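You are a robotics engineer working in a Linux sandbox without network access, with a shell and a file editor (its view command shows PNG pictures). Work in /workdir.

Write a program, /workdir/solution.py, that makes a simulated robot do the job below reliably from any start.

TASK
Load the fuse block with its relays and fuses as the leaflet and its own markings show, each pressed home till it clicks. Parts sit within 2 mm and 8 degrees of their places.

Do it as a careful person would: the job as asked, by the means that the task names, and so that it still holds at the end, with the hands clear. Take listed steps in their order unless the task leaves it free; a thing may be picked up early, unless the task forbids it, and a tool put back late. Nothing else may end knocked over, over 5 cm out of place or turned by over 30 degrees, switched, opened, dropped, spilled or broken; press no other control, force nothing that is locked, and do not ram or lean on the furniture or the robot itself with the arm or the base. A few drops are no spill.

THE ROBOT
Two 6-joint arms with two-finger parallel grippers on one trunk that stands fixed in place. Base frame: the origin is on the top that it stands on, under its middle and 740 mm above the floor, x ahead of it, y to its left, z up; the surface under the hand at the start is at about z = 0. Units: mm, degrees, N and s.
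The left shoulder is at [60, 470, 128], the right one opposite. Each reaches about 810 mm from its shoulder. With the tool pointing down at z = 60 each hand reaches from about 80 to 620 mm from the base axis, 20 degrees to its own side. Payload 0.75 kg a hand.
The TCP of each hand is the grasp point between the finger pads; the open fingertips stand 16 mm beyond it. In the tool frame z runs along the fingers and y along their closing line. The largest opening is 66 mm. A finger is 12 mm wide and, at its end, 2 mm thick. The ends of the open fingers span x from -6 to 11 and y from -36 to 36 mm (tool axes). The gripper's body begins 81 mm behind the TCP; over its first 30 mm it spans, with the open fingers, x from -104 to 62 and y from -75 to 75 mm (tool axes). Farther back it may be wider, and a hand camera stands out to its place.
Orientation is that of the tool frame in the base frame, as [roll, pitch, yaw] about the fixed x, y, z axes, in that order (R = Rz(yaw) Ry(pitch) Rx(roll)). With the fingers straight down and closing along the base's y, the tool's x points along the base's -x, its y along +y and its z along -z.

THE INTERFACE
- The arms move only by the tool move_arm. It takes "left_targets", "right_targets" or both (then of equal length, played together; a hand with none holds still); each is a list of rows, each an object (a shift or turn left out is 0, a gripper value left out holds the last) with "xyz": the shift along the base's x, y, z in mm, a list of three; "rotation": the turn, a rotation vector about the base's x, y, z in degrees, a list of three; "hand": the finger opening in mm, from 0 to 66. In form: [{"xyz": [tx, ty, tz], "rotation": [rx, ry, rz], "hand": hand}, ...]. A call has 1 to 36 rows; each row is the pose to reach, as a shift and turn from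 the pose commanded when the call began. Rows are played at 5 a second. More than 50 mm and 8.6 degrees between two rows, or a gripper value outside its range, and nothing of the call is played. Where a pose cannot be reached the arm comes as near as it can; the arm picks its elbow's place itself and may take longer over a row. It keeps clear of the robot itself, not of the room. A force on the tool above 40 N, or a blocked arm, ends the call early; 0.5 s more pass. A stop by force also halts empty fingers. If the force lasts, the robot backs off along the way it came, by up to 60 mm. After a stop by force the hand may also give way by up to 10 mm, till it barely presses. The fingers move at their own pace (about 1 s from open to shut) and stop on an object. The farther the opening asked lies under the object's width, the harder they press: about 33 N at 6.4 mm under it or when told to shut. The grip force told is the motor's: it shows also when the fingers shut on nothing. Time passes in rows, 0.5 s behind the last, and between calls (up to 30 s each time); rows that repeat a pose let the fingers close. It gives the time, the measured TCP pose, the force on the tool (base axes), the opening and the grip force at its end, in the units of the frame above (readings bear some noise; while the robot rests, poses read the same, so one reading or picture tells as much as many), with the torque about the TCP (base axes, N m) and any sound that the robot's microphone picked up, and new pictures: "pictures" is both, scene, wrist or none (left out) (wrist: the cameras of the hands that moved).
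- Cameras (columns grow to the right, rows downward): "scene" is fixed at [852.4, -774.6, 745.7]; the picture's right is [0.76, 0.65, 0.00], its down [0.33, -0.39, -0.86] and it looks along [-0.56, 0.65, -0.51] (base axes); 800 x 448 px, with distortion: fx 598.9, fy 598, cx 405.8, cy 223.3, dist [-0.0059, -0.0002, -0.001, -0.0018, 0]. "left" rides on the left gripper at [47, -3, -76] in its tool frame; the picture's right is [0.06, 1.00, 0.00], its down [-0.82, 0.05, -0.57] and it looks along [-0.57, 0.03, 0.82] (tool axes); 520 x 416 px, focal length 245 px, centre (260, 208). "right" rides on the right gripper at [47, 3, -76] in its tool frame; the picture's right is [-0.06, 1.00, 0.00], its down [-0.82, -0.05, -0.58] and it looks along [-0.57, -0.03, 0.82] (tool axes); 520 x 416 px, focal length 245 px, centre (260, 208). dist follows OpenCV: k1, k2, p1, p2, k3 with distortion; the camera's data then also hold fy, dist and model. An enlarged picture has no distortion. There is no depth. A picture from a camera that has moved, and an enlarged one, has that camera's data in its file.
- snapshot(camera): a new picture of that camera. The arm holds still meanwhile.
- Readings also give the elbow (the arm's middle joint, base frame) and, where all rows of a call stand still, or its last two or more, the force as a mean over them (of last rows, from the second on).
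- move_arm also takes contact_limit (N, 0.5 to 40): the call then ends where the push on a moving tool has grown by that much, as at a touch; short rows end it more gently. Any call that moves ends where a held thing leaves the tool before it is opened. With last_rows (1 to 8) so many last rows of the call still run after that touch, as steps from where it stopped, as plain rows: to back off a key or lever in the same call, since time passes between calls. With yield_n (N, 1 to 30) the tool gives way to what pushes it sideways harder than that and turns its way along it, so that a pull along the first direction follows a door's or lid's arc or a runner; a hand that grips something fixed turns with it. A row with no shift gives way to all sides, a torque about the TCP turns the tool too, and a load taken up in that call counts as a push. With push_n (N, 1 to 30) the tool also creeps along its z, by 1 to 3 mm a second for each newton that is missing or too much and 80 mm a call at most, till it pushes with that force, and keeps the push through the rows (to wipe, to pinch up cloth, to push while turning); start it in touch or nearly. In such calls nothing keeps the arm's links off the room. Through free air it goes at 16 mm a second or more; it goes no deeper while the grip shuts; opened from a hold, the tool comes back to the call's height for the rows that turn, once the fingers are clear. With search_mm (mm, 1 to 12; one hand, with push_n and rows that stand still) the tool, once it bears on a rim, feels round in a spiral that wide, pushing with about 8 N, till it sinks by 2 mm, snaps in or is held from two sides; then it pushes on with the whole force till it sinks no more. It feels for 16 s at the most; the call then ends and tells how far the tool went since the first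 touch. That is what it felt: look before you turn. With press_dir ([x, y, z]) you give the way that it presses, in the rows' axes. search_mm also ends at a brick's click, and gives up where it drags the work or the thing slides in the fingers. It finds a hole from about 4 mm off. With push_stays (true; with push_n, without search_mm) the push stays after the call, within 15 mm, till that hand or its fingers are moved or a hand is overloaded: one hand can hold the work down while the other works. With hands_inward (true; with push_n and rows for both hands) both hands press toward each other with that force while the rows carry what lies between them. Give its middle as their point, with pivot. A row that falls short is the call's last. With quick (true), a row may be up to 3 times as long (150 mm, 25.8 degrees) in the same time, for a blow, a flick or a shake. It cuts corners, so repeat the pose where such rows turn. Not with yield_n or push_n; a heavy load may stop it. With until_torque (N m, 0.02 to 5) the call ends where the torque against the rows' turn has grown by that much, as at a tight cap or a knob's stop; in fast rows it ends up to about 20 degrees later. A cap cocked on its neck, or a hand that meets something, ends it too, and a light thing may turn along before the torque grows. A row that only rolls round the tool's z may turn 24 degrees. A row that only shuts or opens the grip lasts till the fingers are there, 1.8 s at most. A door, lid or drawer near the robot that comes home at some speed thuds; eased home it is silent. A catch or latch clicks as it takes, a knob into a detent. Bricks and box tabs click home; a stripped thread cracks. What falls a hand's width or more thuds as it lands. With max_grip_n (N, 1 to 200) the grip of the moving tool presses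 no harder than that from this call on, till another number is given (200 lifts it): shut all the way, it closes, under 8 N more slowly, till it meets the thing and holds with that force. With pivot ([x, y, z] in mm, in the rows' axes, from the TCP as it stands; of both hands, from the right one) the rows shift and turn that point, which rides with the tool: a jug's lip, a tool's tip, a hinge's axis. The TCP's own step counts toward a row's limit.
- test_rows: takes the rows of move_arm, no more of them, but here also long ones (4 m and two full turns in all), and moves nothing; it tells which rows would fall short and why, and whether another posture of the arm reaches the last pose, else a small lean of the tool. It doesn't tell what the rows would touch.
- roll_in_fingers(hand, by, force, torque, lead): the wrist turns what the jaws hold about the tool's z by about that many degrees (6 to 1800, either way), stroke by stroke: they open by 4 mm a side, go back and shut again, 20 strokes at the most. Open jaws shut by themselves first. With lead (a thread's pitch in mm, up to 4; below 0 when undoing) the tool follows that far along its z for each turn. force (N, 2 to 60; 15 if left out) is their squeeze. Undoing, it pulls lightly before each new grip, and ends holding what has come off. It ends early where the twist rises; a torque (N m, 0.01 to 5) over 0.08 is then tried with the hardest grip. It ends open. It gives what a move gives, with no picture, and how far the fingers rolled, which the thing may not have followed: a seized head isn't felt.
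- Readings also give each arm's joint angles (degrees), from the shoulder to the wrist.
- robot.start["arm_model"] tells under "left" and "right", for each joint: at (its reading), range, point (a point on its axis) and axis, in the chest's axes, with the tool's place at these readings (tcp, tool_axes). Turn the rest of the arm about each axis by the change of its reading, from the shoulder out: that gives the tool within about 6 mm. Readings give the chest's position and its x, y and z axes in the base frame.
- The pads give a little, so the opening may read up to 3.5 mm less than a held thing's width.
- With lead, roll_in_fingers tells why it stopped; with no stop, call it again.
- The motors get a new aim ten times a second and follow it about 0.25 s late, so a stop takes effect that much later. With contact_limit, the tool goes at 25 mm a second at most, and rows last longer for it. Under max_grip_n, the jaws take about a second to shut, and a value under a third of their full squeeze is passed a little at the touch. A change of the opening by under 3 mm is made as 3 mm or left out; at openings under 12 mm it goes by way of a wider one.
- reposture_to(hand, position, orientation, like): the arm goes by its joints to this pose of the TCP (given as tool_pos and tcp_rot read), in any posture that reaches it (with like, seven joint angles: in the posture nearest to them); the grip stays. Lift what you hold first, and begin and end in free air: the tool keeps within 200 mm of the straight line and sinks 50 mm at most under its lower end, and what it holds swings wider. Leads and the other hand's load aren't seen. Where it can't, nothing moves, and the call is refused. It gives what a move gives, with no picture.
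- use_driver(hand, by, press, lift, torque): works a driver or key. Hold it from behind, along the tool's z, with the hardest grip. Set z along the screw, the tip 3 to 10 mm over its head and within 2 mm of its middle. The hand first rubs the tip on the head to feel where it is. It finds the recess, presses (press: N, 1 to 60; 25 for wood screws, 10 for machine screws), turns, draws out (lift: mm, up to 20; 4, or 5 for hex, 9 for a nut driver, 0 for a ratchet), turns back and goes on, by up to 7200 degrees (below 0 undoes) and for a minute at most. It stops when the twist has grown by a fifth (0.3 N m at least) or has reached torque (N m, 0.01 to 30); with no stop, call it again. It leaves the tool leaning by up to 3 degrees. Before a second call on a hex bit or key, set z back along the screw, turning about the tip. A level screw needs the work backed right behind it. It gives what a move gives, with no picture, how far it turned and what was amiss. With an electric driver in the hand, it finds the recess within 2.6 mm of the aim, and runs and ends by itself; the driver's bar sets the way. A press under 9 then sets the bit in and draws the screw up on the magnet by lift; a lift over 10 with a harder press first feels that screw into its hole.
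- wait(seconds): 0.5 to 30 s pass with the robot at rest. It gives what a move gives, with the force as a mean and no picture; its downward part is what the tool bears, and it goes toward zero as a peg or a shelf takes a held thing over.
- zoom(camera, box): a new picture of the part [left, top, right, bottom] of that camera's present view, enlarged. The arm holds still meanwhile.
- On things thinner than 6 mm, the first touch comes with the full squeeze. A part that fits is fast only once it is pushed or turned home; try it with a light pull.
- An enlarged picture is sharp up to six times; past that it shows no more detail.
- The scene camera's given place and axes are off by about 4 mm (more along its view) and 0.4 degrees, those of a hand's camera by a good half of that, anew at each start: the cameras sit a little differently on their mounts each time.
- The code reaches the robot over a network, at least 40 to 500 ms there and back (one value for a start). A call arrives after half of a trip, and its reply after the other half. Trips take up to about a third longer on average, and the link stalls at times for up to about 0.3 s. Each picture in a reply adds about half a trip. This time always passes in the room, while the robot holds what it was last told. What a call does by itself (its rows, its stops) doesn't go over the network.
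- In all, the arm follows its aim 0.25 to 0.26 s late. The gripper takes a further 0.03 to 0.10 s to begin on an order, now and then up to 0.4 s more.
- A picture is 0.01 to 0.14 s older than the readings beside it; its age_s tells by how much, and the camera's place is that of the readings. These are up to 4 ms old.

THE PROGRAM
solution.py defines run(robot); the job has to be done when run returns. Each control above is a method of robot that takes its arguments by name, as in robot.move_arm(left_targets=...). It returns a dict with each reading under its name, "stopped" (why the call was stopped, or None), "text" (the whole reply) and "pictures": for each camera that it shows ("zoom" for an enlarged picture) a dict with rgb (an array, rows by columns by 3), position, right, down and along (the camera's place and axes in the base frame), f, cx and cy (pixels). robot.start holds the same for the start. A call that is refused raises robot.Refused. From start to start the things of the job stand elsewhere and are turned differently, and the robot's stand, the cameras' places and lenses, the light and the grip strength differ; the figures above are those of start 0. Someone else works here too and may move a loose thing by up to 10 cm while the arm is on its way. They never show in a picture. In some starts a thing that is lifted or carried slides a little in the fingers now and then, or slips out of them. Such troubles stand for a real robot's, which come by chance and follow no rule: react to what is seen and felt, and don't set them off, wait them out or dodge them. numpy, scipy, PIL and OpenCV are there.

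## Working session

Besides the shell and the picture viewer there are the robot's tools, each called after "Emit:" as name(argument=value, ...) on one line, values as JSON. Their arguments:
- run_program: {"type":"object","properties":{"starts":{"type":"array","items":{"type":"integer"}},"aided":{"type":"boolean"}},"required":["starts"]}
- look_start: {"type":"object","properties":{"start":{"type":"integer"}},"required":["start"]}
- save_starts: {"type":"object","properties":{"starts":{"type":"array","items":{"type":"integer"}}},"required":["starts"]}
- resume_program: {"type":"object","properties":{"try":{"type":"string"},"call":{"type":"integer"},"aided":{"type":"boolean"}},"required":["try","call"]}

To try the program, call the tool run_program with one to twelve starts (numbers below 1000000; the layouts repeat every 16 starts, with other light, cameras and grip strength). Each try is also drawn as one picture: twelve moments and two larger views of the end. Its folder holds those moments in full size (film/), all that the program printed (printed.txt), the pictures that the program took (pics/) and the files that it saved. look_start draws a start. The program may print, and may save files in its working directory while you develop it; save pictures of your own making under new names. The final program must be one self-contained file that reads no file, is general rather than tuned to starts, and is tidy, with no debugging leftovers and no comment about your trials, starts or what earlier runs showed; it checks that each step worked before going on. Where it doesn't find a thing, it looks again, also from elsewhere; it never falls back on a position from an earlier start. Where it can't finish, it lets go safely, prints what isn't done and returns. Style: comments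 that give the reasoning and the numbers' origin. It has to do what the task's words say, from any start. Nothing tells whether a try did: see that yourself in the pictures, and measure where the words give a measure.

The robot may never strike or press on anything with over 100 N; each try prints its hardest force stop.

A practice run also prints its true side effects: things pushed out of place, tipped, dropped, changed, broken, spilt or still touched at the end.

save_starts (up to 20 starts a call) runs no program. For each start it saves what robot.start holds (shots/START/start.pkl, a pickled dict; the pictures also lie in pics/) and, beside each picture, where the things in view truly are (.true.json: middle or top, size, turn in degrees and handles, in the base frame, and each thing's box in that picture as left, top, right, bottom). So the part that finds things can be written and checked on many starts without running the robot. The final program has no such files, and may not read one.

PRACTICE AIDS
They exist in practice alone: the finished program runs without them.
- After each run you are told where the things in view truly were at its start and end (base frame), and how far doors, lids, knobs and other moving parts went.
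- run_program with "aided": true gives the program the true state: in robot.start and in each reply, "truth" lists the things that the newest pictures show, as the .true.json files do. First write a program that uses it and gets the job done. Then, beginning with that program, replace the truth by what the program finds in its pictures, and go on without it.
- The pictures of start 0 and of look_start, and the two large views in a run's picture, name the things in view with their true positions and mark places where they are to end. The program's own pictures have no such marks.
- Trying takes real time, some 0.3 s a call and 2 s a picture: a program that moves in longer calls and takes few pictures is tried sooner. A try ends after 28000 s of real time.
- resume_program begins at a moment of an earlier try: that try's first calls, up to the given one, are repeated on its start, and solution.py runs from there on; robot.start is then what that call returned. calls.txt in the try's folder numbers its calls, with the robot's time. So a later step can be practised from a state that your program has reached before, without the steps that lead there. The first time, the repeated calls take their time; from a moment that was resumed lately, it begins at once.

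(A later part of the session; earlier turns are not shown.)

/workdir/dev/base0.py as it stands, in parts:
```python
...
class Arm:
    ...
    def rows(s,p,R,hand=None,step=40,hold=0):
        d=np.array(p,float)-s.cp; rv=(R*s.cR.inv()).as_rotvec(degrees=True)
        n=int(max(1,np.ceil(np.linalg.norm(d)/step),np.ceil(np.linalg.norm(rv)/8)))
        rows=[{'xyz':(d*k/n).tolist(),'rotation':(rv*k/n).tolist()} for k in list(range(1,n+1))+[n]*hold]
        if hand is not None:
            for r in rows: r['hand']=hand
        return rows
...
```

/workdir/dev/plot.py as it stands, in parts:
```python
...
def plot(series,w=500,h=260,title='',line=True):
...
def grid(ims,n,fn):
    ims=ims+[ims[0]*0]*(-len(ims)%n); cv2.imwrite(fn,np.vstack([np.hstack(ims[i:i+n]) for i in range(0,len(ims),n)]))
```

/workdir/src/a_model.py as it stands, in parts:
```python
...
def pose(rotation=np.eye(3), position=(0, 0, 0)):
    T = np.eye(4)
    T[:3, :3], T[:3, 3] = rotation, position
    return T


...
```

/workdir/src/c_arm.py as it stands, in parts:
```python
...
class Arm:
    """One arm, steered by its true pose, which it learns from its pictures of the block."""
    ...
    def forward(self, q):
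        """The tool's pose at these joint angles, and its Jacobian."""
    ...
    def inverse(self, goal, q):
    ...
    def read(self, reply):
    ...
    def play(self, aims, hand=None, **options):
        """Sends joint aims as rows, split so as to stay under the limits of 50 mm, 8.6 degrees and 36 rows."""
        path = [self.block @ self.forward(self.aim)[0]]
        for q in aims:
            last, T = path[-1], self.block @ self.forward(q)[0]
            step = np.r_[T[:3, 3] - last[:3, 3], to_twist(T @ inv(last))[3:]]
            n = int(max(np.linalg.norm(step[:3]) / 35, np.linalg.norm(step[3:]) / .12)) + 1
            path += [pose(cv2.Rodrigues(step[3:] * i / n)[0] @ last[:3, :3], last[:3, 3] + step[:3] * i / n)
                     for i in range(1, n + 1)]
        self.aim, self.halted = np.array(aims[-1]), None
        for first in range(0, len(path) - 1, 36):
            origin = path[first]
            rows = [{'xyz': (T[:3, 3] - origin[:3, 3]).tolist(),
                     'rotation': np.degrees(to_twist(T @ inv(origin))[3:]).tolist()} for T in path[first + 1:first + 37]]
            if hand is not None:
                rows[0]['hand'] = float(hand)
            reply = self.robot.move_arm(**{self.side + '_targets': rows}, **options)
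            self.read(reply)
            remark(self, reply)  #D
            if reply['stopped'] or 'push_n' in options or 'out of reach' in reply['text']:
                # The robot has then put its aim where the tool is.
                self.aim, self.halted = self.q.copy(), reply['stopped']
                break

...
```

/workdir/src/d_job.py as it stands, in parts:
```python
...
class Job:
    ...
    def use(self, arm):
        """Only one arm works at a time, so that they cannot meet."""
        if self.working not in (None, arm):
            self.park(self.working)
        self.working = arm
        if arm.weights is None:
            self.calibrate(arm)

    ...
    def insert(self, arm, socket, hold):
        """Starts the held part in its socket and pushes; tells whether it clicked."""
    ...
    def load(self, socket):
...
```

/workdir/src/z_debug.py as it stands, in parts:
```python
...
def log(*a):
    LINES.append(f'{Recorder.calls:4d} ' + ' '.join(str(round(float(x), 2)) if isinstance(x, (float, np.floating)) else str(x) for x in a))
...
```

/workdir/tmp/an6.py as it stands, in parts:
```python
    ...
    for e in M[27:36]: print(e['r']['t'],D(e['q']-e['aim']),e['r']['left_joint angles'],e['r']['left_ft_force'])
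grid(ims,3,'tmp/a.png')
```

```bash
cd /workdir && ls runs runs/010_start4 && wc -l runs/010_start4/log.txt && cut -c1-230 runs/010_start4/log.txt | sed -n 1,220p
```

```text
runs:
002_start1
003_start14
004_start14
005_start4
005_start5
006_start2
007_start0
007_start7
008_start4
009_start4
009_start7
010_start4

runs/010_start4:
calls.txt
film
film.png
log.pkl
log.txt
pics
printed.txt
solution.py
692 runs/010_start4/log.txt
   4 confirm 45
   6   deck 31 [-0.74 -6.1  -0.82] [ 0.18 -1.53  0.76]
   8   deck 34 [ 0.08 -0.15 -0.19] [ 0.09  0.04 -0.01]
  11 stock blue maxi fuse 60 0.97 [275.67  76.97  36.1 ]
  11 stock blue cartridge fuse 20 0.97 [222.   -82.37  37.1 ]
  11 stock green cartridge fuse 40 0.97 [222.   -2.7  37.1]
  11 stock red maxi fuse 50 0.96 [221.67  37.3   36.1 ]
  11 stock red cartridge fuse 50 0.95 [275.67  -2.7   37.1 ]
  11 stock pink cartridge fuse 30 0.91 [222.  -42.7  37.1]
  11 stock yellow maxi fuse 20 0.9 [275.67  36.97  36.1 ]
  11 stock orange maxi fuse 40 0.89 [221.67  77.3   36.1 ]
  11 stock pink cartridge fuse 30 0.88 [275.67 -42.7   37.1 ]
  11 stock yellow cartridge fuse 60 0.88 [275.67 -82.37  37.1 ]
  11 stock green cartridge fuse 40 0.63 [188.67 -52.7   37.1 ]
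  14   deck 23 [  4.67 -14.24  -0.64] [-0.1  -2.15  0.63]
  16   deck 27 [-0.09 -0.8   0.  ] [ 0.1  -0.05  0.01]
  19 stock black micro relay WIPE 0.97 [-278.33  -28.03   40.2 ]
  19 stock brown cube relay START 0.96 [-224.33   71.63   40.2 ]
  19 stock blue cube relay MAIN 0.95 [-224.33   21.63   40.2 ]
  19 stock black cube relay FAN 0.95 [-278.33   21.63   40.2 ]
  19 stock green micro relay FOG 0.94 [-278.33  -77.7    40.2 ]
  19 stock grey cube relay PUMP 0.9 [-278.33   71.63   40.2 ]
  19 stock white micro relay HORN 0.9 [-224.67  -28.03   40.2 ]
  19 == brown cube relay START left 24
  22   part 0.96 [-224.94   71.47   40.67] [-0.24  0.71 -0.22]
  22   grip miss [-2.93 -1.86 38.74]
  24   part 0.96 [-224.75   71.38   40.26] [-0.27  0.32 -0.23]
  24   grip miss [-1.02  0.13 23.72]
  26   part 0.96 [-225.16   71.48   40.56] [-0.03  0.44 -0.26]
  26   grip miss [-0.18 -1.33 -0.23]
  31   deck 5 [-0.16  0.79 -0.08] [0.04 0.09 0.36]
  32   held 0.95 [ 0.13 -0.23 -0.19] [ 0.22  0.3  -0.35] 
  32   hover [-0.07  3.63 33.46] [ 0.73  1.34 -0.2 ]
  34   deck 5 [ 0.11  0.19 -0.16] [0.01 0.04 0.07]
  35   held 0.94 [ 0.05  0.01 -0.04] [ 0.07 -0.01  0.06] 
  35   hover [-0.35  1.89  2.41] [0.35 0.77 0.05]
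  37   deck 5 [-0.01  0.02  0.21] [ 0.   -0.   -0.05]
  38   held 0.94 [ 0.04 -0.   -0.01] [-0.    0.01 -0.01] 
  38   hover [ 1.84 -0.06  1.83] [ 0.06 -0.   -0.2 ]
  40   deck 5 [-0.25  0.02 -0.06] [-0.    0.05  0.04]
  41   held 0.94 [-0.12 -0.01  0.08] [-0.05  0.01 -0.02] 
  41   hover [-0.4  -0.71  5.77] [-0.1  -0.15 -0.04]
  42   ! stopped in row 1 (left hand): it sank and bears again, or is held from two sides [reset] ['the left tool went since the first touch: [0.2, -1.1, -5.1]'] [-1.01 -1.   -8.1 ] 26.9
  43   deck 5 [-0.17 -0.03 -0.05] [ 0.    0.03 -0.05]
  44   held 0.94 [-0.13 -0.08  0.91] [ 0.24  1.75 -0.02] 
  44   no click, sunk 5.94
  47   deck 5 [ 0.3  -0.04  0.23] [-0.01 -0.02  0.01]
  48   part 0.95 [93.12 49.8  77.29] [-0.26  2.11  0.14]
  48   result brown cube relay START clicked False proud 3.99
  52   deck 5 [-0.05  0.21 -0.07] [0.02 0.04 0.01]
  54   deck 5 [-0.06 -0.12  0.16] [-0.01  0.   -0.04]
  58   deck 5 [ 0.07 -0.06 -0.31] [ 0.01  0.05 -0.07]
  59   part 0.96 [90.74 49.4  75.91] [ 0.22 -1.9  -0.08]
  59   result brown cube relay START clicked False proud 2.61
  63   no deck 0
  64   ! stopped in row 7 (left hand): the force on the tool passed its limit at 40 N (the readings are from after the stop) [reset] ['stops so far: 1, the hardest at 40 N'] [ 0.07 -0.31 -6.6 ] 33.9
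  65   no deck 0
  66   ! stopped in row 10 (left hand): the force on the tool passed its limit at 47 N (the readings are from after the stop) [reset] ['stops so far: 2, the hardest at 47 N'] [ 4.22  0.86 -2.4 ] 33.9
  67   !  ['stops so far: 2, the hardest at 47 N'] [ 17.9    1.91 -34.7 ] 33.9
  68   !  ['stops so far: 2, the hardest at 47 N'] [-3.84 -0.19 -0.8 ] 42.9
  69   deck 3 [ 0.06 -0.37 -0.09] [ 0.02 -0.12 -0.45]
  70   part 0.93 [90.98 49.25 75.52] [ 0.37 -2.16 -0.44]
  70   result brown cube relay START clicked False proud 2.22
  71   !  ['stops so far: 2, the hardest at 47 N'] [-0.64 -0.33 -2.2 ] 42.9
  72   !  ['stops so far: 2, the hardest at 47 N'] [-1.17 -0.58 -2.5 ] 0.0
  73   !  ['stops so far: 2, the hardest at 47 N'] [1.21 0.07 0.5 ] 0.0
  74   deck 5 [ 0.03 -0.22  0.22] [-0.04  0.04  0.15]
  75   !  ['stops so far: 2, the hardest at 47 N'] [-0.32 -0.17  0.7 ] 0.0
  76   deck 5 [-0.19  0.25  0.16] [0.02 0.02 0.05]
  77   !  ['heard: snap', 'stops so far: 2, the hardest at 47 N'] [-9.72 -1.57 31.5 ] 0.0
  78   !  ['stops so far: 2, the hardest at 47 N'] [-1.74 -1.22  3.3 ] 0.0
  79   !  ['stops so far: 2, the hardest at 47 N'] [2.01 1.9  3.9 ] 42.5
  79 TROUBLE
  82   !  ['stops so far: 2, the hardest at 47 N'] [-7.41 -1.62 -1.4 ] 42.9
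  82 == blue cube relay MAIN left 6
  83   !  ['stops so far: 2, the hardest at 47 N'] [-6.75 -1.99 -0.2 ] 42.9
  84   ! stopped in row 10 (left hand): the force on the tool passed its limit at 52 N (the readings are from after the stop) [reset] ['stops so far: 3, the hardest at 52 N'] [ 0.25 -0.53 -4.5 ] 43.7
  85   !  ['stops so far: 3, the hardest at 52 N'] [0.21 0.98 1.9 ] 42.9
  86   part 0.94 [-224.14   23.28   40.74] [ 0.13  0.47 -0.29]
  86   grip miss [ 0.96 -3.68 40.31]
  87   !  ['stops so far: 3, the hardest at 52 N'] [0.78 0.72 2.  ] 42.9
  88   part 0.93 [-224.16   23.23   40.61] [ 0.13  0.41 -0.29]
  88   grip miss [-1.24  1.28 24.77]
  89   !  ['stops so far: 3, the hardest at 52 N'] [ 0.41 -0.85  2.3 ] 42.9
  90   part 0.94 [-224.04   22.92   40.58] [ 0.14  0.21 -0.34]
  90   grip miss [-0.49 -1.59 -0.18]
  91   !  ['stops so far: 3, the hardest at 52 N'] [-0.09  0.11  1.3 ] 42.9
  92   part 0.94 [-224.21   24.05   40.31] [ 0.13  0.12 -0.55]
  92   grip miss [ 0.28 -0.42  1.1 ]
  93   !  ['stops so far: 3, the hardest at 52 N'] [-1.61 -0.03  2.3 ] 26.9
  94   !  ['stops so far: 3, the hardest at 52 N'] [-0.3   0.94 -3.2 ] 26.9
  95   !  ['stops so far: 3, the hardest at 52 N'] [ 0.81  0.01 -2.6 ] 26.9
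  96   !  ['stops so far: 3, the hardest at 52 N'] [-6.96 -2.07 -2.6 ] 26.9
  97   deck 3 [ 0.49 -0.58 -0.25] [-0.07 -0.02  0.04]
  98   held 0.94 [-0.35  0.73  0.5 ] [0.18 0.64 0.13] 
  98   hover [ 0.77  2.91 36.02] [-0.24  1.24  0.3 ]
  99   !  ['stops so far: 3, the hardest at 52 N'] [-6.69 -1.4   1.  ] 26.9
 100   deck 3 [-0.45  0.01 -0.2 ] [ 0.01  0.05 -0.06]
 101   held 0.93 [ 0.03 -0.   -0.01] [ 0.   -0.04 -0.05] 
 101   hover [0.29 1.95 1.56] [-0.17  0.55 -0.07]
 102   !  ['stops so far: 3, the hardest at 52 N'] [ 0.2  -0.02  1.2 ] 26.9
 103   deck 5 [-0.12 -0.01  0.17] [ 0.   -0.06 -0.05]
 104   held 0.94 [ 0.05 -0.01 -0.07] [ 0.06 -0.05  0.  ] 
 104   hover [-0.31 -1.64  3.66] [ 0.07 -0.07  0.01]
 105   !  ['stops so far: 3, the hardest at 52 N'] [-7.82 -2.58 -0.3 ] 26.9
 106   deck 3 [0.04 0.04 0.12] [-0.04  0.04  0.41]
 107   held 0.93 [-0.1  -0.01  0.16] [ 0.02  0.17 -0.02] 
 107   hover [-1.61  1.62  2.07] [-0.14  0.55  0.48]
 108   !  ['stops so far: 3, the hardest at 52 N'] [0.55 0.44 0.7 ] 26.9
 109   deck 3 [ 0.2   0.   -0.35] [ 0.03 -0.01 -0.22]
 110   held 0.94 [ 0.18  0.02 -0.24] [-0.09 -0.3  -0.05] 
 110   hover [ 1.39 -0.5   6.33] [ 0.19 -0.77 -0.45]
 111   !  ['stops so far: 3, the hardest at 52 N'] [-2.89 -0.7   1.  ] 26.9
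 112   deck 5 [-0.07 -0.09 -0.02] [ 0.01 -0.1  -0.19]
 113   held 0.93 [-0.17 -0.02  0.23] [ 0.05  0.28 -0.  ] 
 113   hover [-0.18 -0.65  2.8 ] [-0.15  0.21 -0.09]
 114   !  ['the left tool went since the first touch: [-0.6, 0.2, -3.6]', 'stops so far: 3, the hardest at 52 N'] [-2.33  1.76 14.5 ] 26.9
 115   deck 5 [ 0.14 -0.13  0.03] [-0.02  0.04  0.02]
 116   held 0.94 [-0.01 -0.11  0.4 ] [ 0.3  -0.72 -0.09] 
 116   no click, sunk 6.58
 117   !  ['stops so far: 3, the hardest at 52 N'] [0.55 0.44 0.6 ] 42.9
 118   !  ['stops so far: 3, the hardest at 52 N'] [-7.37 -2.13 -2.  ] 42.9
 119   deck 8 [-0.49  0.2   0.11] [ 0.02 -0.04  0.01]
 120   part 0.94 [30.58 49.32 76.33] [ 0.79 -0.52 -0.47]
 120   result blue cube relay MAIN clicked False proud 3.03
 121   !  ['stops so far: 3, the hardest at 52 N'] [-3.01 -1.79 -0.1 ] 42.9
 122   !  ['stops so far: 3, the hardest at 52 N'] [1.82 1.01 1.2 ] 0.0
 123   !  ['stops so far: 3, the hardest at 52 N'] [-6.57 -0.3   7.6 ] 0.0
 124   deck 3 [ 0.15 -0.   -0.13] [-0.    0.01  0.03]
 125   !  ['stops so far: 3, the hardest at 52 N'] [-3.49  1.18  5.8 ] 0.0
 126   deck 2 [-0.04 -0.1   0.23] [-0.01 -0.02 -0.06]
 127   !  ['heard: snap', 'stops so far: 3, the hardest at 52 N'] [-8.96  1.76 31.5 ] 0.0
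 128   !  ['stops so far: 3, the hardest at 52 N'] [-7.91  0.34 15.  ] 0.0
 129   !  ['stops so far: 3, the hardest at 52 N'] [-11.27  -9.45  22.6 ] 41.7
 130   deck 7 [-0.01  0.04 -0.16] [ 0.01 -0.13 -0.02]
 131   part 0.82 [32.36 50.17 71.19] [-0.61 -2.41 -0.93]
 131   result blue cube relay MAIN clicked True proud -2.11
 131 == grey cube relay PUMP left 0
 132   !  ['stops so far: 3, the hardest at 52 N'] [-12.92  -2.34  17.5 ] 43.3
 133   !  ['stops so far: 3, the hardest at 52 N'] [ 3.24  2.07 -1.4 ] 43.3
 134   !  ['stops so far: 3, the hardest at 52 N'] [-1.42  4.58 26.  ] 44.5
 135   part 0.24 [-286.8    63.88   32.96] [ 0.01 -0.23 -7.12]
 135 TROUBLE
 138   !  ['stops so far: 3, the hardest at 52 N'] [ 0.23  0.28 -2.5 ] 43.3
 138 == black cube relay FAN left 0
 139   !  ['stops so far: 3, the hardest at 52 N'] [3.27 2.37 0.  ] 43.3
 140   !  ['stops so far: 3, the hardest at 52 N'] [0.68 0.73 1.6 ] 43.3
 141   part 0.92 [-279.37   30.24   39.33] [ 0.82 -1.   -0.04]
 141   grip miss [ -3.41 -16.81  23.48]
 142   !  ['stops so far: 3, the hardest at 52 N'] [0.72 0.12 1.1 ] 43.3
 143   part 0.94 [-279.5    29.89   40.78] [0.99 0.87 0.  ]
 143   grip miss [-0.42 -0.17 23.06]
 144   !  ['stops so far: 3, the hardest at 52 N'] [0.25 0.48 1.3 ] 43.3
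 145   part 0.94 [-279.67   29.29   41.16] [ 1.08  0.9  -0.03]
 145   grip miss [-0.28  1.25 -0.83]
 146   !  ['stops so far: 3, the hardest at 52 N'] [ 0.3  -0.94  4.  ] 26.9
 147   !  ['stops so far: 3, the hardest at 52 N'] [-0.18  0.22 -2.5 ] 26.9
 148   !  ['stops so far: 3, the hardest at 52 N'] [-0.26 -0.58 -2.7 ] 26.9
 149   !  ['stops so far: 3, the hardest at 52 N'] [-2.55 -1.24 -1.2 ] 26.9
 150   deck 3 [-0.71 -2.69 -0.71] [-0.33  0.15 -0.03]
 151   held 0.94 [-0.14  2.37  0.57] [0.6  0.63 0.03] 
 151   hover [ 1.07  3.54 40.05] [ 0.23  1.4  -0.09]
 152   !  ['stops so far: 3, the hardest at 52 N'] [1.45 0.35 1.6 ] 26.9
 153   deck 4 [0.4  0.01 0.34] [ 0.01 -0.08 -0.14]
 154   held 0.94 [ 0.03 -0.   -0.03] [ 0.   -0.04 -0.02] 
 154   hover [1.78 1.03 7.75] [ 0.02  0.04 -0.36]
 155   !  ['stops so far: 3, the hardest at 52 N'] [-0.08  0.21  1.2 ] 26.9
 156   deck 3 [-0.03  0.   -0.02] [-0.   -0.01  0.04]
 157   held 0.94 [-0.04 -0.01  0.07] [-0.01  0.09  0.01] 
 157   hover [0.14 0.05 2.93] [-0.12  0.03  0.29]
 158   ! stopped in row 1 (left hand): it sank and bears again, or is held from two sides [reset] ['the left tool went since the first touch: [-0.2, -0.1, -6.8]', 'heard: snap', 'stops so far: 3, the hardest at 52 N'] [1.68 0.63 6
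 159   !  ['stops so far: 3, the hardest at 52 N'] [0.39 0.86 0.2 ] 42.9
 160   !  ['stops so far: 3, the hardest at 52 N'] [-0.14 -0.39 -2.5 ] 42.9
 161   deck 6 [-0.49  0.11  0.22] [ 0.01  0.05 -0.05]
 162   part 0.94 [-93.25  49.94  73.84] [1.08 0.48 0.38]
 162   result black cube relay FAN clicked True proud 0.54
 162 == black micro relay WIPE left 0
 163   !  ['stops so far: 3, the hardest at 52 N'] [ 0.06 -0.41 -3.3 ] 42.9
 164   !  ['stops so far: 3, the hardest at 52 N'] [ 4.01  1.78 -0.3 ] 30.8
 165   !  ['stops so far: 3, the hardest at 52 N'] [0.75 0.42 1.7 ] 30.8
 166   part 0.97 [-279.94  -25.37   40.89] [-0.2   0.05 -0.01]
 166   grip miss [ 0.89 -2.61 40.24]
 167   !  ['stops so far: 3, the hardest at 52 N'] [0.43 0.26 2.4 ] 30.8
 168   part 0.96 [-279.93  -25.53   41.15] [-0.21  0.1  -0.08]
 168   grip miss [-0.59 -0.6  24.14]
 169   !  ['stops so far: 3, the hardest at 52 N'] [0.14 0.39 1.7 ] 30.8
 170   part 0.96 [-280.01  -25.62   41.01] [ 0.03  0.1  -0.08]
 170   grip miss [-0.51 -0.3  -0.13]
 171   !  ['stops so far: 3, the hardest at 52 N'] [ 1.18 -0.23  2.6 ] 14.4
 172   !  ['stops so far: 3, the hardest at 52 N'] [-0.15  0.52 -2.1 ] 14.4
 173   !  ['stops so far: 3, the hardest at 52 N'] [ 1.   0.9 -3.2] 14.4
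 174   !  ['stops so far: 3, the hardest at 52 N'] [-5.81 -0.69 -0.6 ] 14.4
 175   deck 18 [-0.09 -0.38  0.15] [ 0.18 -0.19  0.11]
 176   held 0.96 [0.21 0.71 0.5 ] [-0.19  0.18  0.09] 
 176   hover [-1.18  0.33 36.71] [-0.06  0.57  0.07]
 177   !  ['stops so far: 3, the hardest at 52 N'] [0.44 0.36 1.1 ] 14.4
 178   deck 12 [ 0.3   0.22 -0.24] [-0.   -0.03 -0.01]
 179   held 0.96 [ 0.06 -0.   -0.1 ] [ 0.1  -0.16 -0.  ] 
 179   hover [2.32 1.06 2.52] [ 0.05  0.04 -0.03]
 180   !  ['stops so far: 3, the hardest at 52 N'] [0.57 0.64 1.5 ] 14.4
 181   deck 11 [ 0.17 -0.18 -0.13] [0.09 0.01 0.08]
 182   held 0.96 [ 0.01  0.   -0.02] [ 0.   -0.02  0.01] 
 182   hover [0.39 0.89 5.41] [ 0.14 -0.07  0.07]
 183   ! stopped in row 1 (left hand): it sank and bears again, or is held from two sides [reset] ['the left tool went since the first touch: [-0.3, 0.6, -7.8]', 'heard: snap', 'stops so far: 3, the hardest at 52 N'] [ 0.97 -0.31 
 184   !  ['stops so far: 3, the hardest at 52 N'] [-0.62 -0.14 -0.3 ] 30.4
 185   !  ['stops so far: 3, the hardest at 52 N'] [-0.93 -0.2  -2.2 ] 30.4
 186   deck 18 [-0.17  0.32 -0.06] [-0.13  0.09 -0.14]
 187   part 0.97 [-0.34 -1.49 73.6 ] [-0.33 -0.5   0.05]
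 187   result black micro relay WIPE clicked True proud 0.3
 187 == green micro relay FOG left 0
 188   !  ['stops so far: 3, the hardest at 52 N'] [-2.   -0.79 -1.7 ] 30.4
 189   !  ['stops so far: 3, the hardest at 52 N'] [ 3.04  1.18 -0.3 ] 30.4
 190   !  ['stops so far: 3, the hardest at 52 N'] [-0.05 -0.5   2.1 ] 30.4
 191   part 0.97 [-280.78  -73.1    39.6 ] [-0.05 -0.79  0.07]
 191   grip miss [ 2.09 -4.68 45.  ]
 192   !  ['stops so far: 3, the hardest at 52 N'] [ 0.56 -0.36  1.8 ] 30.4
 193   part 0.97 [-280.55  -73.2    39.71] [ 0.18 -0.85  0.02]
 193   grip miss [-2.17  0.38 22.95]
 194   !  ['stops so far: 3, the hardest at 52 N'] [0.66 0.53 2.1 ] 30.4
 195   part 0.96 [-280.61  -73.21   40.12] [ 0.49 -0.78  0.06]
```

```bash
cd /workdir && sed -e "s/, 'stops so far[^']*'//" runs/010_start4/log.txt | grep -v "\['stops so far" | sed -n '172,600p' | grep -v " deck \| held 0.9\| part 0.9" | cut -c1-200
```

```text
 219   hover [-0.8  -1.18  0.82] [-0.11  0.21 -0.1 ]
 220   ! stopped in row 1 (left hand): it sank and bears again, or is held from two sides [reset] ['the left tool went since the first touch: [1.3, -1.7, -7.6]'] [1.24 0.27 7.8 ] 14.4
 222   no click, sunk 6.94
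 226   result green micro relay FOG clicked False proud 2.93
 237   result green micro relay FOG clicked False proud 0.17
 240   !  ['heard: snap'] [-4.79  1.32 19.  ] 0.0
 248   result green micro relay FOG clicked False proud -0.66
 257 TROUBLE
 261 == white micro relay HORN left 0
 264   grip miss [-2.93 -7.3   7.97]
 266   grip miss [ 0.04 -2.4  24.27]
 268   grip miss [ 0.56 -2.09  0.02]
 270   grip miss [-0.8   1.14 -0.58]
 276   hover [ 4.2   2.61 42.83] [ 0.28 -0.99 -0.2 ]
 279   hover [ 1.46 -0.25  9.86] [ 0.04 -0.37  0.17]
 282   hover [-0.14  1.98  4.59] [ 0.02  0.46 -0.24]
 285   hover [ 0.81 -0.71  3.12] [ 0.2  -0.74  0.06]
 286   ! stopped in row 1 (left hand): it sank and bears again, or is held from two sides [reset] ['the left tool went since the first touch: [1.0, -1.7, -11.9]', 'heard: snap'] [ 0.39 -1.05 -5.1 ] 14
 290   result white micro relay HORN clicked True proud -3.31
 290 == red maxi fuse 50 right 0
 294   grip miss [-0.05  0.26 31.61]
 296   grip miss [-1.12  0.58 24.98]
 298   grip miss [ 0.7  -0.14  1.1 ]
 304   hover [-4.39  2.13 44.77] [-0.    1.75 -0.39]
 307   hover [-0.61  2.21  7.08] [ 0.02 -0.08 -0.39]
 310   hover [0.36 1.29 6.49] [-0.03 -0.43 -0.03]
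 313   hover [ 0.81 -1.25  2.67] [-0.19 -0.22  0.11]
 316   hover [-0.49 -0.12  5.63] [ 0.11 -0.01  0.12]
 317   ! stopped in row 1 (right hand): it sank and bears again, or is held from two sides [reset] ['the right tool went since the first touch: [0.0, -0.9, -7.9]', 'heard: snap'] [-0.3   0.94  6.4 ] 8
 321   result red maxi fuse 50 clicked True proud 0.05
 321 == blue maxi fuse 60 right 0
 324   grip miss [-0.66 -0.01 37.84]
 326   grip miss [-1.33  0.18 21.94]
 328   grip miss [ 0.97 -0.37  1.62]
 334   hover [-2.15  3.91 42.72] [ 0.34  0.1  -0.19]
 337   hover [3.26 2.19 9.46] [ 0.75 -1.2   0.22]
 340   hover [-0.72  1.52  6.32] [0.17 0.14 0.06]
 343   hover [-0.01 -0.58  3.28] [-0.15  0.08 -0.15]
 344   ! stopped in row 1 (right hand): it sank and bears again, or is held from two sides [reset] ['the right tool went since the first touch: [-0.3, 1.8, -12.2]', 'heard: snap'] [ 0.72 -0.78  3.4 ] 
 348   result blue maxi fuse 60 clicked True proud -0.57
 348 == orange maxi fuse 40 right 0
 351   grip miss [-0.62 -0.46 35.86]
 353   grip miss [ 0.31 -0.49 23.53]
 355   grip miss [ 0.18 -0.5   0.46]
 361   held 0.77 [1.08 0.29 3.4 ] [-0.22 -3.36  0.21] SLID
 361 TROUBLE
 365 == yellow maxi fuse 20 right 0
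 368   grip miss [ 0.15  2.36 40.54]
 370   grip miss [-1.25 -0.16 25.14]
 372   grip miss [ 0.94 -1.38 -0.73]
 378   held 0.86 [ 1.38 -0.66  2.2 ] [-0.18 -4.    0.09] SLID
 378   hover [ 1.46  5.2  45.15] [ 0.6  -4.91  0.14]
 381   held 0.89 [-0.55  0.03 -0.8 ] [ 0.05  1.   -0.16] 
 381   hover [ 0.46  4.56 10.95] [ 0.99  0.05 -0.08]
 384   held 0.88 [ 0.25 -0.02  0.39] [-0.04 -0.03 -0.01] 
 384   hover [ 1.04 -0.7   3.4 ] [-0.42  0.01 -0.18]
 387   held 0.88 [-0.04  0.01 -0.06] [ 0.03 -0.29 -0.07] 
 387   hover [-0.8  -0.1   5.37] [ 0.01 -0.13 -0.17]
 388   ! stopped in row 1 (right hand): it sank and bears again, or is held from two sides [reset] ['the right tool went since the first touch: [0.0, -2.3, -12.3]', 'heard: snap'] [1.75 0.42 8.4 ] 7.8
 392   result yellow maxi fuse 20 clicked True proud -0.58
 392 == pink cartridge fuse 30 right 0
 396   grip miss [-1.1  -0.68 36.82]
 398   grip miss [ 0.78 -0.24 24.42]
 400   grip miss [0.64 0.96 0.55]
 406   hover [ 2.36  3.84 42.44] [ 0.73 -3.58  0.06]
 409   hover [-0.19  2.56  2.7 ] [ 0.27 -0.44 -0.12]
 412   hover [-0.31 -2.26  2.43] [ 0.06 -0.34  0.01]
 415   held 0.89 [-0.12  0.   -0.17] [0.01 0.05 0.01] 
 415   hover [0.47 1.68 4.54] [-0.13  0.18  0.01]
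 418   hover [0.21 0.42 2.34] [ 0.13 -0.07 -0.03]
 419   ! stopped in row 1 (right hand): it sank and bears again, or is held from two sides [reset] ['the right tool went since the first touch: [-0.9, -1.5, -10.0]', 'heard: snap'] [ 1.27 -0.34  7.3 ]
 423   result pink cartridge fuse 30 clicked True proud 0.17
 423 == green cartridge fuse 40 right 0
 427   grip miss [-1.25 -0.46 41.18]
 429   grip miss [-0.44 -0.97 23.82]
 431   grip miss [ 1.31 -1.38  1.97]
 437   hover [-2.08  1.98 40.17] [0.72 1.38 0.47]
 440   hover [0.16 3.02 5.11] [ 0.42 -0.65 -0.04]
 443   held 0.88 [-0.21  0.02 -0.38] [0.02 0.29 0.07] 
 443   hover [1.1  0.68 3.31] [ 0.02  0.24 -0.08]
 446   hover [-0.98 -0.05  2.23] [-0.18 -0.55  0.25]
 447   ! stopped in row 1 (right hand): it sank and bears again, or is held from two sides [reset] ['the right tool went since the first touch: [-0.1, 0.2, -8.7]', 'heard: snap'] [-0.12 -0.19  6.1 ] 1
 451   result green cartridge fuse 40 clicked True proud 0.54
 451 == blue cartridge fuse 20 right 0
 455   grip miss [-1.95  0.12 41.84]
 457   grip miss [ 0.84 -0.97 24.15]
 459   grip miss [ 0.5  -0.4   0.16]
 465   hover [-2.89  1.5  42.03] [0.31 0.54 0.18]
 468   hover [-0.75  0.15  5.58] [ 0.04 -0.76  0.12]
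 469   ! stopped in row 1 (right hand): it sank and bears again, or is held from two sides [reset] ['the right tool went since the first touch: [-0.1, 0.3, -9.0]', 'heard: snap'] [ 1.4  -1.05  6.5 ] 1
 473   result blue cartridge fuse 20 clicked True proud 0.68
 473 == red cartridge fuse 50 right 0
 477   grip miss [-1.57 -2.25 40.79]
 479   grip miss [-0.5  -0.64 24.36]
 481   grip miss [ 0.77 -0.74  0.06]
 487   hover [-1.93  5.88 41.61] [ 0.33  0.41 -0.24]
 490   hover [1.94 3.91 5.15] [ 0.62 -1.42  0.26]
 493   hover [-0.33 -0.3   5.04] [-0.    0.38 -0.04]
 494   ! stopped in row 1 (right hand): it sank and bears again, or is held from two sides [reset] ['the right tool went since the first touch: [-0.1, 0.9, -10.0]', 'heard: snap'] [ 0.19 -0.12  6.6 ] 
 498   result red cartridge fuse 50 clicked True proud 0.8
 498 == yellow cartridge fuse 60 right 0
 502   grip miss [-2.04 -1.52 41.29]
 504   grip miss [ 1.65 -0.1  24.27]
 506   grip miss [-0.33 -0.61  0.32]
 512   hover [-0.17  3.52 42.3 ] [ 0.71 -1.51  0.31]
 515   hover [-0.75  1.52  4.5 ] [ 0.71  0.13 -0.33]
 518   hover [1.57 1.5  4.82] [-0.2  -0.04 -0.15]
 521   hover [-2.04  0.66  3.89] [0.11 0.22 0.14]
 524   hover [ 0.86 -1.29  4.07] [-0.11 -0.45 -0.08]
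 527   hover [ 0.75 -0.28  2.7 ] [-0.08 -0.07 -0.09]
 528   ! stopped in row 1 (right hand): it sank and bears again, or is held from two sides [reset] ['the right tool went since the first touch: [-0.1, 0.7, -6.7]', 'heard: snap'] [-0.09  0.11  7.6 ] 1
 532   result yellow cartridge fuse 60 clicked True proud -0.18
 532 == pink cartridge fuse 30 right 0
 536   grip miss [-2.59 -2.39 41.31]
 538   grip miss [ 1.6  -0.39 23.87]
 540   grip miss [ 1.25 -0.38  0.05]
 546   hover [ 0.2   0.9  46.72] [ 0.62 -2.31 -0.02]
 549   hover [-0.52  2.49  6.68] [ 0.81 -1.2   0.09]
 552   hover [-0.14  1.03  4.16] [-0.19  0.03 -0.08]
 555   hover [ 0.15 -0.24  3.4 ] [-0.2   0.31  0.12]
 556   ! stopped in row 1 (right hand): it sank and bears again, or is held from two sides [reset] ['the right tool went since the first touch: [-0.1, 0.7, -8.7]', 'heard: snap'] [0.66 0.53 7.3 ] 10.9
 560   result pink cartridge fuse 30 clicked True proud 0.11
```

```bash
cd /workdir && cat > tmp/calls.py <<'E'
import pickle,sys,numpy as np
np.set_printoptions(precision=1,suppress=True,linewidth=200)
L=pickle.load(open(sys.argv[1]+'/log.pkl','rb')); a,b=int(sys.argv[2]),int(sys.argv[3])
for e in L:
    if 'r' in e and 'call' in e and a<=e['call']<=b and e['kind'] not in('snapshot','zoom'):
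        k=e['args']; side='left' if 'left_targets' in k else 'right'; rows=k.get(side+'_targets',[]); r=e['r']
        print(e['call'],e['kind'],side,'n',len(rows),'last',np.array(rows[-1]['xyz']) if rows else '', 'hand',rows[0].get('hand') if rows else '',{x:y for x,y in k.items() if 'targets' not in x},'t',r['t'],'pos',np.array(r[side+'_tool_pos']),'F',np.array(r[side+'_ft_force']),'gap',r[side+'_finger_gap'],(r['stopped'] or '')[:60], [l for l in r['text'].split('\n') if l.startswith('heard')])
E
python tmp/calls.py runs/010_start4 41 85
```

```text
42 move_arm left n 1 last [0. 0. 0.] hand None {'push_n': 30, 'press_dir': [0, 0, -1], 'search_mm': 3} t 91.0 pos [ 279.7 -126.9   73.8] F [-1.1  0.9 -8.1] gap 26.9 stopped in row 1 (left hand): it sank and bears again, or is []
45 move_arm left n 3 last [0. 0. 0.] hand 43.0 {} t 94.1 pos [ 279.3 -126.2   73.6] F [-2.3  5.2 -1.5] gap 42.9  []
46 move_arm left n 4 last [ 0.5 -0.1 39. ] hand None {} t 95.8 pos [ 280.1 -126.8   96.4] F [ 0.9 -1.4 -1. ] gap 42.9  []
49 move_arm left n 4 last [2.  0.2 9.7] hand None {} t 98.5 pos [ 281.3 -128.2  124.4] F [-3.   7.2 -1.5] gap 42.9  []
50 move_arm left n 3 last [0. 0. 0.] hand 0.0 {} t 100.6 pos [ 281.5 -128.1  124.5] F [-0.4  1.7  0.1] gap 0.0  []
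51 move_arm left n 13 last [ -3.6   0.6 -34.6] hand None {} t 104.0 pos [ 281.7 -127.1  100.2] F [ 0.3 -1.   0.8] gap 0.0  []
53 move_arm left n 13 last [-0.9  0.4 -3. ] hand None {} t 108.0 pos [ 281.2 -126.    96.5] F [ 0.4 -0.5  1.9] gap 0.0  []
55 move_arm left n 15 last [0. 0. 0.] hand None {'push_n': 30, 'press_dir': [0, 0, -1]} t 112.4 pos [ 283.3 -132.2   90.6] F [-1.6 10.1 32.1] gap 0.0  []
56 move_arm left n 4 last [ 0.8 -0.6 39.4] hand None {} t 114.0 pos [ 281.4 -127.6   90.5] F [-1.6  2.4  4. ] gap 0.0  []
57 move_arm left n 3 last [0. 0. 0.] hand 43.0 {} t 116.9 pos [ 281.9 -127.4   90.6] F [-0.2  2.1  0.1] gap 43.3  []
60 move_arm left n 5 last [ -3.1   5.8 -24.2] hand None {} t 119.8 pos [ 275.9 -120.    56. ] F [-3.6  8.1 -1.5] gap 43.3  []
61 move_arm left n 3 last [0. 0. 0.] hand 0.0 {} t 121.5 pos [ 279.3 -119.1   55.9] F [-1.9  7.9  0.9] gap 33.9  []
62 move_arm left n 13 last [ -2.4   0.7 -17.6] hand None {} t 125.0 pos [ 279.1 -118.7   55.9] F [-2.7 14.3 12.2] gap 33.9  []
64 move_arm left n 15 last [ 2.3 -9.1 41.2] hand None {} t 127.7 pos [ 279.2 -119.1   56. ] F [-0.3 -0.1 -6.6] gap 33.9 stopped in row 7 (left hand): the force on the tool passed i []
66 move_arm left n 15 last [0. 0. 0.] hand None {'push_n': 30, 'press_dir': [0, 0, -1]} t 131.0 pos [ 279.1 -118.8   55.7] F [ 1.3 -4.1 -2.4] gap 33.9 stopped in row 10 (left hand): the force on the tool passed  []
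67 move_arm left n 4 last [ 1.1 -1.3 39.1] hand None {} t 132.6 pos [ 279.2 -119.1   55.9] F [  3.8 -17.6 -34.7] gap 33.9  []
68 move_arm left n 3 last [0. 0. 0.] hand 43.0 {} t 135.2 pos [ 279.  -118.6   55.8] F [-0.6  3.8 -0.8] gap 42.9  []
71 move_arm left n 5 last [ 0.7 -7.1 40.1] hand None {} t 138.1 pos [ 283.  -129.3  114.2] F [-0.4  0.6 -2.2] gap 42.9  []
72 move_arm left n 3 last [0. 0. 0.] hand 0.0 {} t 140.1 pos [ 283.2 -129.4  115.3] F [-0.7  1.1 -2.5] gap 0.0  []
73 move_arm left n 13 last [ -2.2   1.  -46.6] hand None {} t 143.6 pos [ 281.9 -126.9   92.1] F [ 0.2 -1.2  0.5] gap 0.0  []
75 move_arm left n 13 last [-0.6  0.2  5.2] hand None {} t 147.6 pos [ 280.6 -127.3  105.4] F [-0.2  0.3  0.7] gap 0.0  []
77 move_arm left n 15 last [0. 0. 0.] hand None {'push_n': 30, 'press_dir': [0, 0, -1]} t 152.0 pos [ 282.5 -133.6   89. ] F [-2.6  9.5 31.5] gap 0.0  ['heard: snap']
78 move_arm left n 4 last [ 0.8 -0.6 39.4] hand None {} t 153.6 pos [ 280.6 -127.7   88.9] F [-1.4  1.6  3.3] gap 0.0  []
79 move_arm left n 3 last [0. 0. 0.] hand 43.0 {} t 155.6 pos [ 287.2 -125.6   88.8] F [ 2.1 -1.8  3.9] gap 42.5  []
82 move_arm left n 6 last [4.7 8.3 6.6] hand None {} t 158.7 pos [ 283.5 -115.7   87.1] F [-2.4  7.2 -1.4] gap 42.9  []
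83 move_arm left n 5 last [ -3.9   9.7 -23.6] hand None {} t 160.6 pos [ 280.3 -106.    59.1] F [-2.7  6.5 -0.2] gap 42.9  []
84 move_arm left n 16 last [-69.3 301.    1.4] hand 43.0 {} t 163.2 pos [261.4 -31.6  52.9] F [-0.5 -0.3 -4.5] gap 43.7 stopped in row 10 (left hand): the force on the tool passed  []
85 move_arm left n 30 last [-49.9 216.8  14.9] hand None {} t 170.1 pos [212.4 181.6  80.4] F [ 1.  -0.1  1.9] gap 42.9  []
```

```bash
cd /workdir && ls dev tmp | head -80; python - <<'E'
import pickle
L=pickle.load(open('runs/010_start4/log.pkl','rb'))
for e in L:
    if e.get('call') in (41,42,55,114,158) and 'r' in e and e['kind']=='move_arm': print(e['call'],e['r']['text'],'\n')
E
sed -n 38,44p runs/010_start4/calls.txt | cut -c1-200; sed -n 111,116p runs/010_start4/calls.txt | cut -c1-200
```

```text
dev:
arm1.py
base0.py
exp0.py
exp1.py
exp2.py
kin.py
plot.py
vis0.py
world.py

tmp:
a.png
an1.py
an2.py
an3.py
an4.py
an5.py
an6.py
b.png
ba.py
ba0.pkl
ba1.pkl
ba2.pkl
ba2.py
calls.py
deck.npy
font.py
m0.png
m1.png
m2.png
m3.png
mont.py
o2.py
o3.py
o4.py
o5.py
o6.py
obs_0_left.pkl
obs_0_right.pkl
obs_7_left.pkl
obs_7_right.pkl
ortho.py
pf.py
reach.py
reach2.py
s1.py
s2.py
s3.py
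show.py
t1.py
tile.py
42 t: 91.0
left_tool_pos: [279.7, -126.9, 73.8]
left_tcp_rot: [-179.8, 22.1, 95.7]
left_ft_force: [-1.1, 0.9, -8.1]
left_mean force: [0.16, 1.87, 11.01]
left_moment: [-0.25, -0.14, 0.01]
left_finger_gap: 26.9
left_grasp_force: 27.3
left_joint angles: [67.8, 48.7, 0.0, 45.7, 7.0, 64.6, -18.4]
left_elbow: [160.0, 224.9, 280.8]
right_tool_pos: [266.0, -371.4, 263.8]
right_tcp_rot: [178.9, 2.2, -84.2]
right_ft_force: [-0.3, 0.1, -0.4]
right_mean force: [2.36, 1.35, 1.37]
right_moment: [-0.01, -0.08, -0.04]
right_finger_gap: 65.9
right_grasp_force: 0.1
right_joint angles: [23.5, -24.1, 0.0, 107.0, 2.4, 97.5, -72.1]
right_elbow: [-1.8, -497.0, 426.1]
left joints allow a turn about the tool's z of: [150.0, -190.0]
the left tool went since the first touch: [0.2, -1.1, -5.1]
chest position: [0.1, 0.1, 128.1]
chest axes: [[1.0, 0.0, -0.0001], [0.0, 1.0, 0.0], [0.0001, 0.0, 1.0]]
stopped in row 1 (left hand): it sank and bears again, or is held from two sides; the commanded pose is now the measured one 

55 t: 112.4
left_tool_pos: [283.3, -132.2, 90.6]
left_tcp_rot: [178.5, 26.2, 94.8]
left_ft_force: [-1.6, 10.1, 32.1]
left_mean force: [-0.79, 6.25, 23.17]
left_moment: [0.4, 0.09, 0.01]
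left_finger_gap: 0.0
left_grasp_force: 14.5
left_joint angles: [67.7, 46.1, 0.0, 48.3, 7.1, 60.3, -19.4]
left_elbow: [158.0, 232.1, 293.0]
right_tool_pos: [266.0, -371.3, 263.8]
right_tcp_rot: [178.9, 2.2, -84.2]
right_ft_force: [-0.1, 0.4, -1.5]
right_mean force: [-0.39, 0.06, -0.57]
right_moment: [0.02, -0.06, -0.02]
right_finger_gap: 65.9
right_grasp_force: 0.0
right_joint angles: [23.5, -24.1, 0.0, 107.0, 2.4, 97.5, -72.1]
right_elbow: [-1.8, -497.0, 426.1]
left joints allow a turn about the tool's z of: [150.0, -190.0]
chest position: [0.1, 0.1, 128.1]
chest axes: [[1.0, 0.0, 0.0003], [0.0, 1.0, -0.0002], [-0.0003, 0.0002, 1.0]] 

114 t: 234.0
left_tool_pos: [273.1, -66.7, 76.0]
left_tcp_rot: [180.0, 4.3, 95.2]
left_ft_force: [1.5, 2.5, 14.5]
left_mean force: [-0.03, 1.57, 9.01]
left_moment: [0.28, 0.02, 0.0]
left_finger_gap: 26.9
left_grasp_force: 27.3
left_joint angles: [67.9, 48.3, 0.0, 43.3, 1.2, 84.4, -17.0]
left_elbow: [159.1, 226.0, 283.2]
right_tool_pos: [266.0, -371.3, 263.9]
right_tcp_rot: [178.9, 2.2, -84.2]
right_ft_force: [-1.1, 0.2, -0.7]
right_mean force: [-0.33, 0.0, -0.52]
right_moment: [0.03, -0.03, -0.02]
right_finger_gap: 65.9
right_grasp_force: 0.0
right_joint angles: [23.5, -24.1, 0.0, 106.9, 2.4, 97.5, -72.1]
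right_elbow: [-1.8, -497.0, 426.1]
left joints allow a turn about the tool's z of: [150.0, -190.0]
the left tool went since the first touch: [-0.6, 0.2, -3.6]
chest position: [0.1, 0.1, 128.1]
chest axes: [[1.0, 0.0, 0.0001], [0.0, 1.0, 0.0], [-0.0001, 0.0, 1.0]]
stops so far: 3, the hardest at 52 N 

158 t: 310.2
left_tool_pos: [259.2, 56.4, 71.5]
left_tcp_rot: [-179.5, -1.4, 95.6]
left_ft_force: [0.8, -1.6, 6.6]
left_mean force: [-1.29, 3.98, 11.4]
left_moment: [-0.03, 0.09, 0.02]
left_finger_gap: 26.9
left_grasp_force: 26.9
left_joint angles: [64.3, 25.3, 0.0, 84.7, 0.0, 71.5, -20.1]
left_elbow: [139.0, 306.3, 374.0]
right_tool_pos: [266.0, -371.4, 263.9]
right_tcp_rot: [178.9, 2.2, -84.2]
right_ft_force: [0.1, 0.0, -0.5]
right_mean force: [-0.45, -0.02, -0.42]
right_moment: [0.01, -0.06, -0.03]
right_finger_gap: 65.9
right_grasp_force: 0.1
right_joint angles: [23.5, -24.1, 0.0, 106.9, 2.4, 97.5, -72.1]
right_elbow: [-1.8, -497.0, 426.1]
left joints allow a turn about the tool's z of: [150.0, -190.0]
the left tool went since the first touch: [-0.2, -0.1, -6.8]
chest position: [0.1, 0.1, 128.1]
chest axes: [[1.0, 0.0, 0.0001], [0.0, 1.0, 0.0], [-0.0001, 0.0, 1.0]]
heard: snap
stops so far: 3, the hardest at 52 N
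stopped in row 1 (left hand): it sank and bears again, or is held from two sides; the commanded pose is now the measured one 

38 73.9 s zoom
39 77.5 s move_arm
40 77.9 s snapshot
41 78.5 s zoom
42 91.0 s move_arm
43 91.3 s snapshot
44 91.8 s zoom
111 215.0 s move_arm
112 215.4 s snapshot
113 215.9 s zoom
114 234.0 s move_arm
115 234.3 s snapshot
116 234.9 s zoom
```

```bash
cd /workdir && cat > tmp/stiff.py <<'E'
import pickle,sys,numpy as np,glob
exec(''.join(open(f).read() for f in sorted(glob.glob('src/[a-c]_*.py'))))
np.set_printoptions(precision=2,suppress=True,linewidth=200)
def data(run):
    L=pickle.load(open(run+'/log.pkl','rb'))
    class R: start=L[0]['r']
    out=[]
    for side in('left','right'):
        arm=Arm(R,side); cmd=arm.forward(arm.q)[0]; known=False
        for e in L:
            if e['kind']!='move_arm' or side+'_targets' not in e['args']: continue
            row=e['args'][side+'_targets'][-1]; r=e['r']; arm.read(r)
            cmd=pose(Rot.from_rotvec(row.get('rotation',[0,0,0]),degrees=True).as_matrix()@cmd[:3,:3],cmd[:3,3]+row.get('xyz',[0,0,0]))
            if r['stopped']:
                cmd=arm.forward(arm.q)[0]; known=True; continue
            if 'push_n' in e['args'] or 'out of reach' in r['text']: known=False
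            if known:
                aim=arm.inverse(cmd,arm.q); J=arm.forward(arm.q)[1]
                F=np.r_[np.array(r[side+'_ft_force'])/1000,r[side+'_moment']]
                out.append((side,e['call'],aim-arm.q,-J.T@F,F))
    return out
D=data(sys.argv[1])
import matplotlib; matplotlib.use('Agg'); import matplotlib.pyplot as P
f,ax=P.subplots(2,6,figsize=(18,7))
for i,side in enumerate(('left','right')):
    d=np.array([x[2] for x in D if x[0]==side]); t=np.array([x[3] for x in D if x[0]==side])
    for j in range(6):
        ax[i,j].plot(np.degrees(d[:,j]),t[:,j],'.'); ax[i,j].grid(); k=np.polyfit(d[:,j],t[:,j],1); ax[i,j].set_title(f'{side} {j} K={k[0]:.0f}')
P.tight_layout(); P.savefig('tmp/a.png',dpi=70)
E
python tmp/stiff.py runs/010_start4 2>&1 | tail -3; cat dev/plot.py | head -30
```

```text
    import matplotlib; matplotlib.use('Agg'); import matplotlib.pyplot as P
    ^^^^^^^^^^^^^^^^^
ModuleNotFoundError: No module named 'matplotlib'
import numpy as np,cv2
COL=[(200,0,0),(0,140,0),(0,0,220),(0,160,200),(160,0,160),(0,0,0)]
def plot(series,w=500,h=260,title='',line=True):
    im=np.full((h,w,3),255,'u1'); X=np.concatenate([np.asarray(s[0],float) for s in series]); Y=np.concatenate([np.asarray(s[1],float) for s in series])
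    x0,x1,y0,y1=X.min(),X.max()+1e-9,Y.min(),Y.max()+1e-9
    f=lambda x,y:(int(45+(x-x0)/(x1-x0)*(w-55)),int(h-20-(y-y0)/(y1-y0)*(h-40)))
    for t in np.linspace(0,1,5):
        y=y0+t*(y1-y0); x=x0+t*(x1-x0)
        cv2.line(im,f(x0,y),f(x1,y),(225,)*3); cv2.putText(im,f'{y:.2f}',(0,f(x0,y)[1]+4),0,.35,(0,0,0)); cv2.putText(im,f'{x:.1f}',(f(x,y0)[0]-20,h-4),0,.35,(0,0,0))
    for k,s in enumerate(series):
        P=[f(a,b) for a,b in zip(s[0],s[1])]
        if line: cv2.polylines(im,[np.array(P)],False,COL[k%6],1,cv2.LINE_AA)
        for p in P: cv2.circle(im,p,2 if not line else 1,COL[k%6],-1)
    cv2.putText(im,title,(50,13),0,.45,(0,0,0)); return im
def grid(ims,n,fn):
    ims=ims+[ims[0]*0]*(-len(ims)%n); cv2.imwrite(fn,np.vstack([np.hstack(ims[i:i+n]) for i in range(0,len(ims),n)]))
```

```bash
cd /workdir && python - <<'E'
s=open('tmp/stiff.py').read()
s=s[:s.index('import matplotlib')]+'''
sys.path.insert(0,'dev'); from plot import plot,grid
ims=[]
for j in range(6):
    S=[]; ti=''
    for side in('left','right'):
        d=np.array([x[2] for x in D if x[0]==side]); t=np.array([x[3] for x in D if x[0]==side])
        S.append((np.degrees(d[:,j]),t[:,j])); ti+=f' {side} K={np.polyfit(d[:,j],t[:,j],1)[0]:.0f}'
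    ims.append(plot(S,title=str(j)+ti,line=False,h=320))
grid(ims,3,'tmp/a.png')
'''
open('tmp/stiff.py','w').write(s)
E
python tmp/stiff.py runs/010_start4 2>&1 | tail -3
```

```text
(no output)
```

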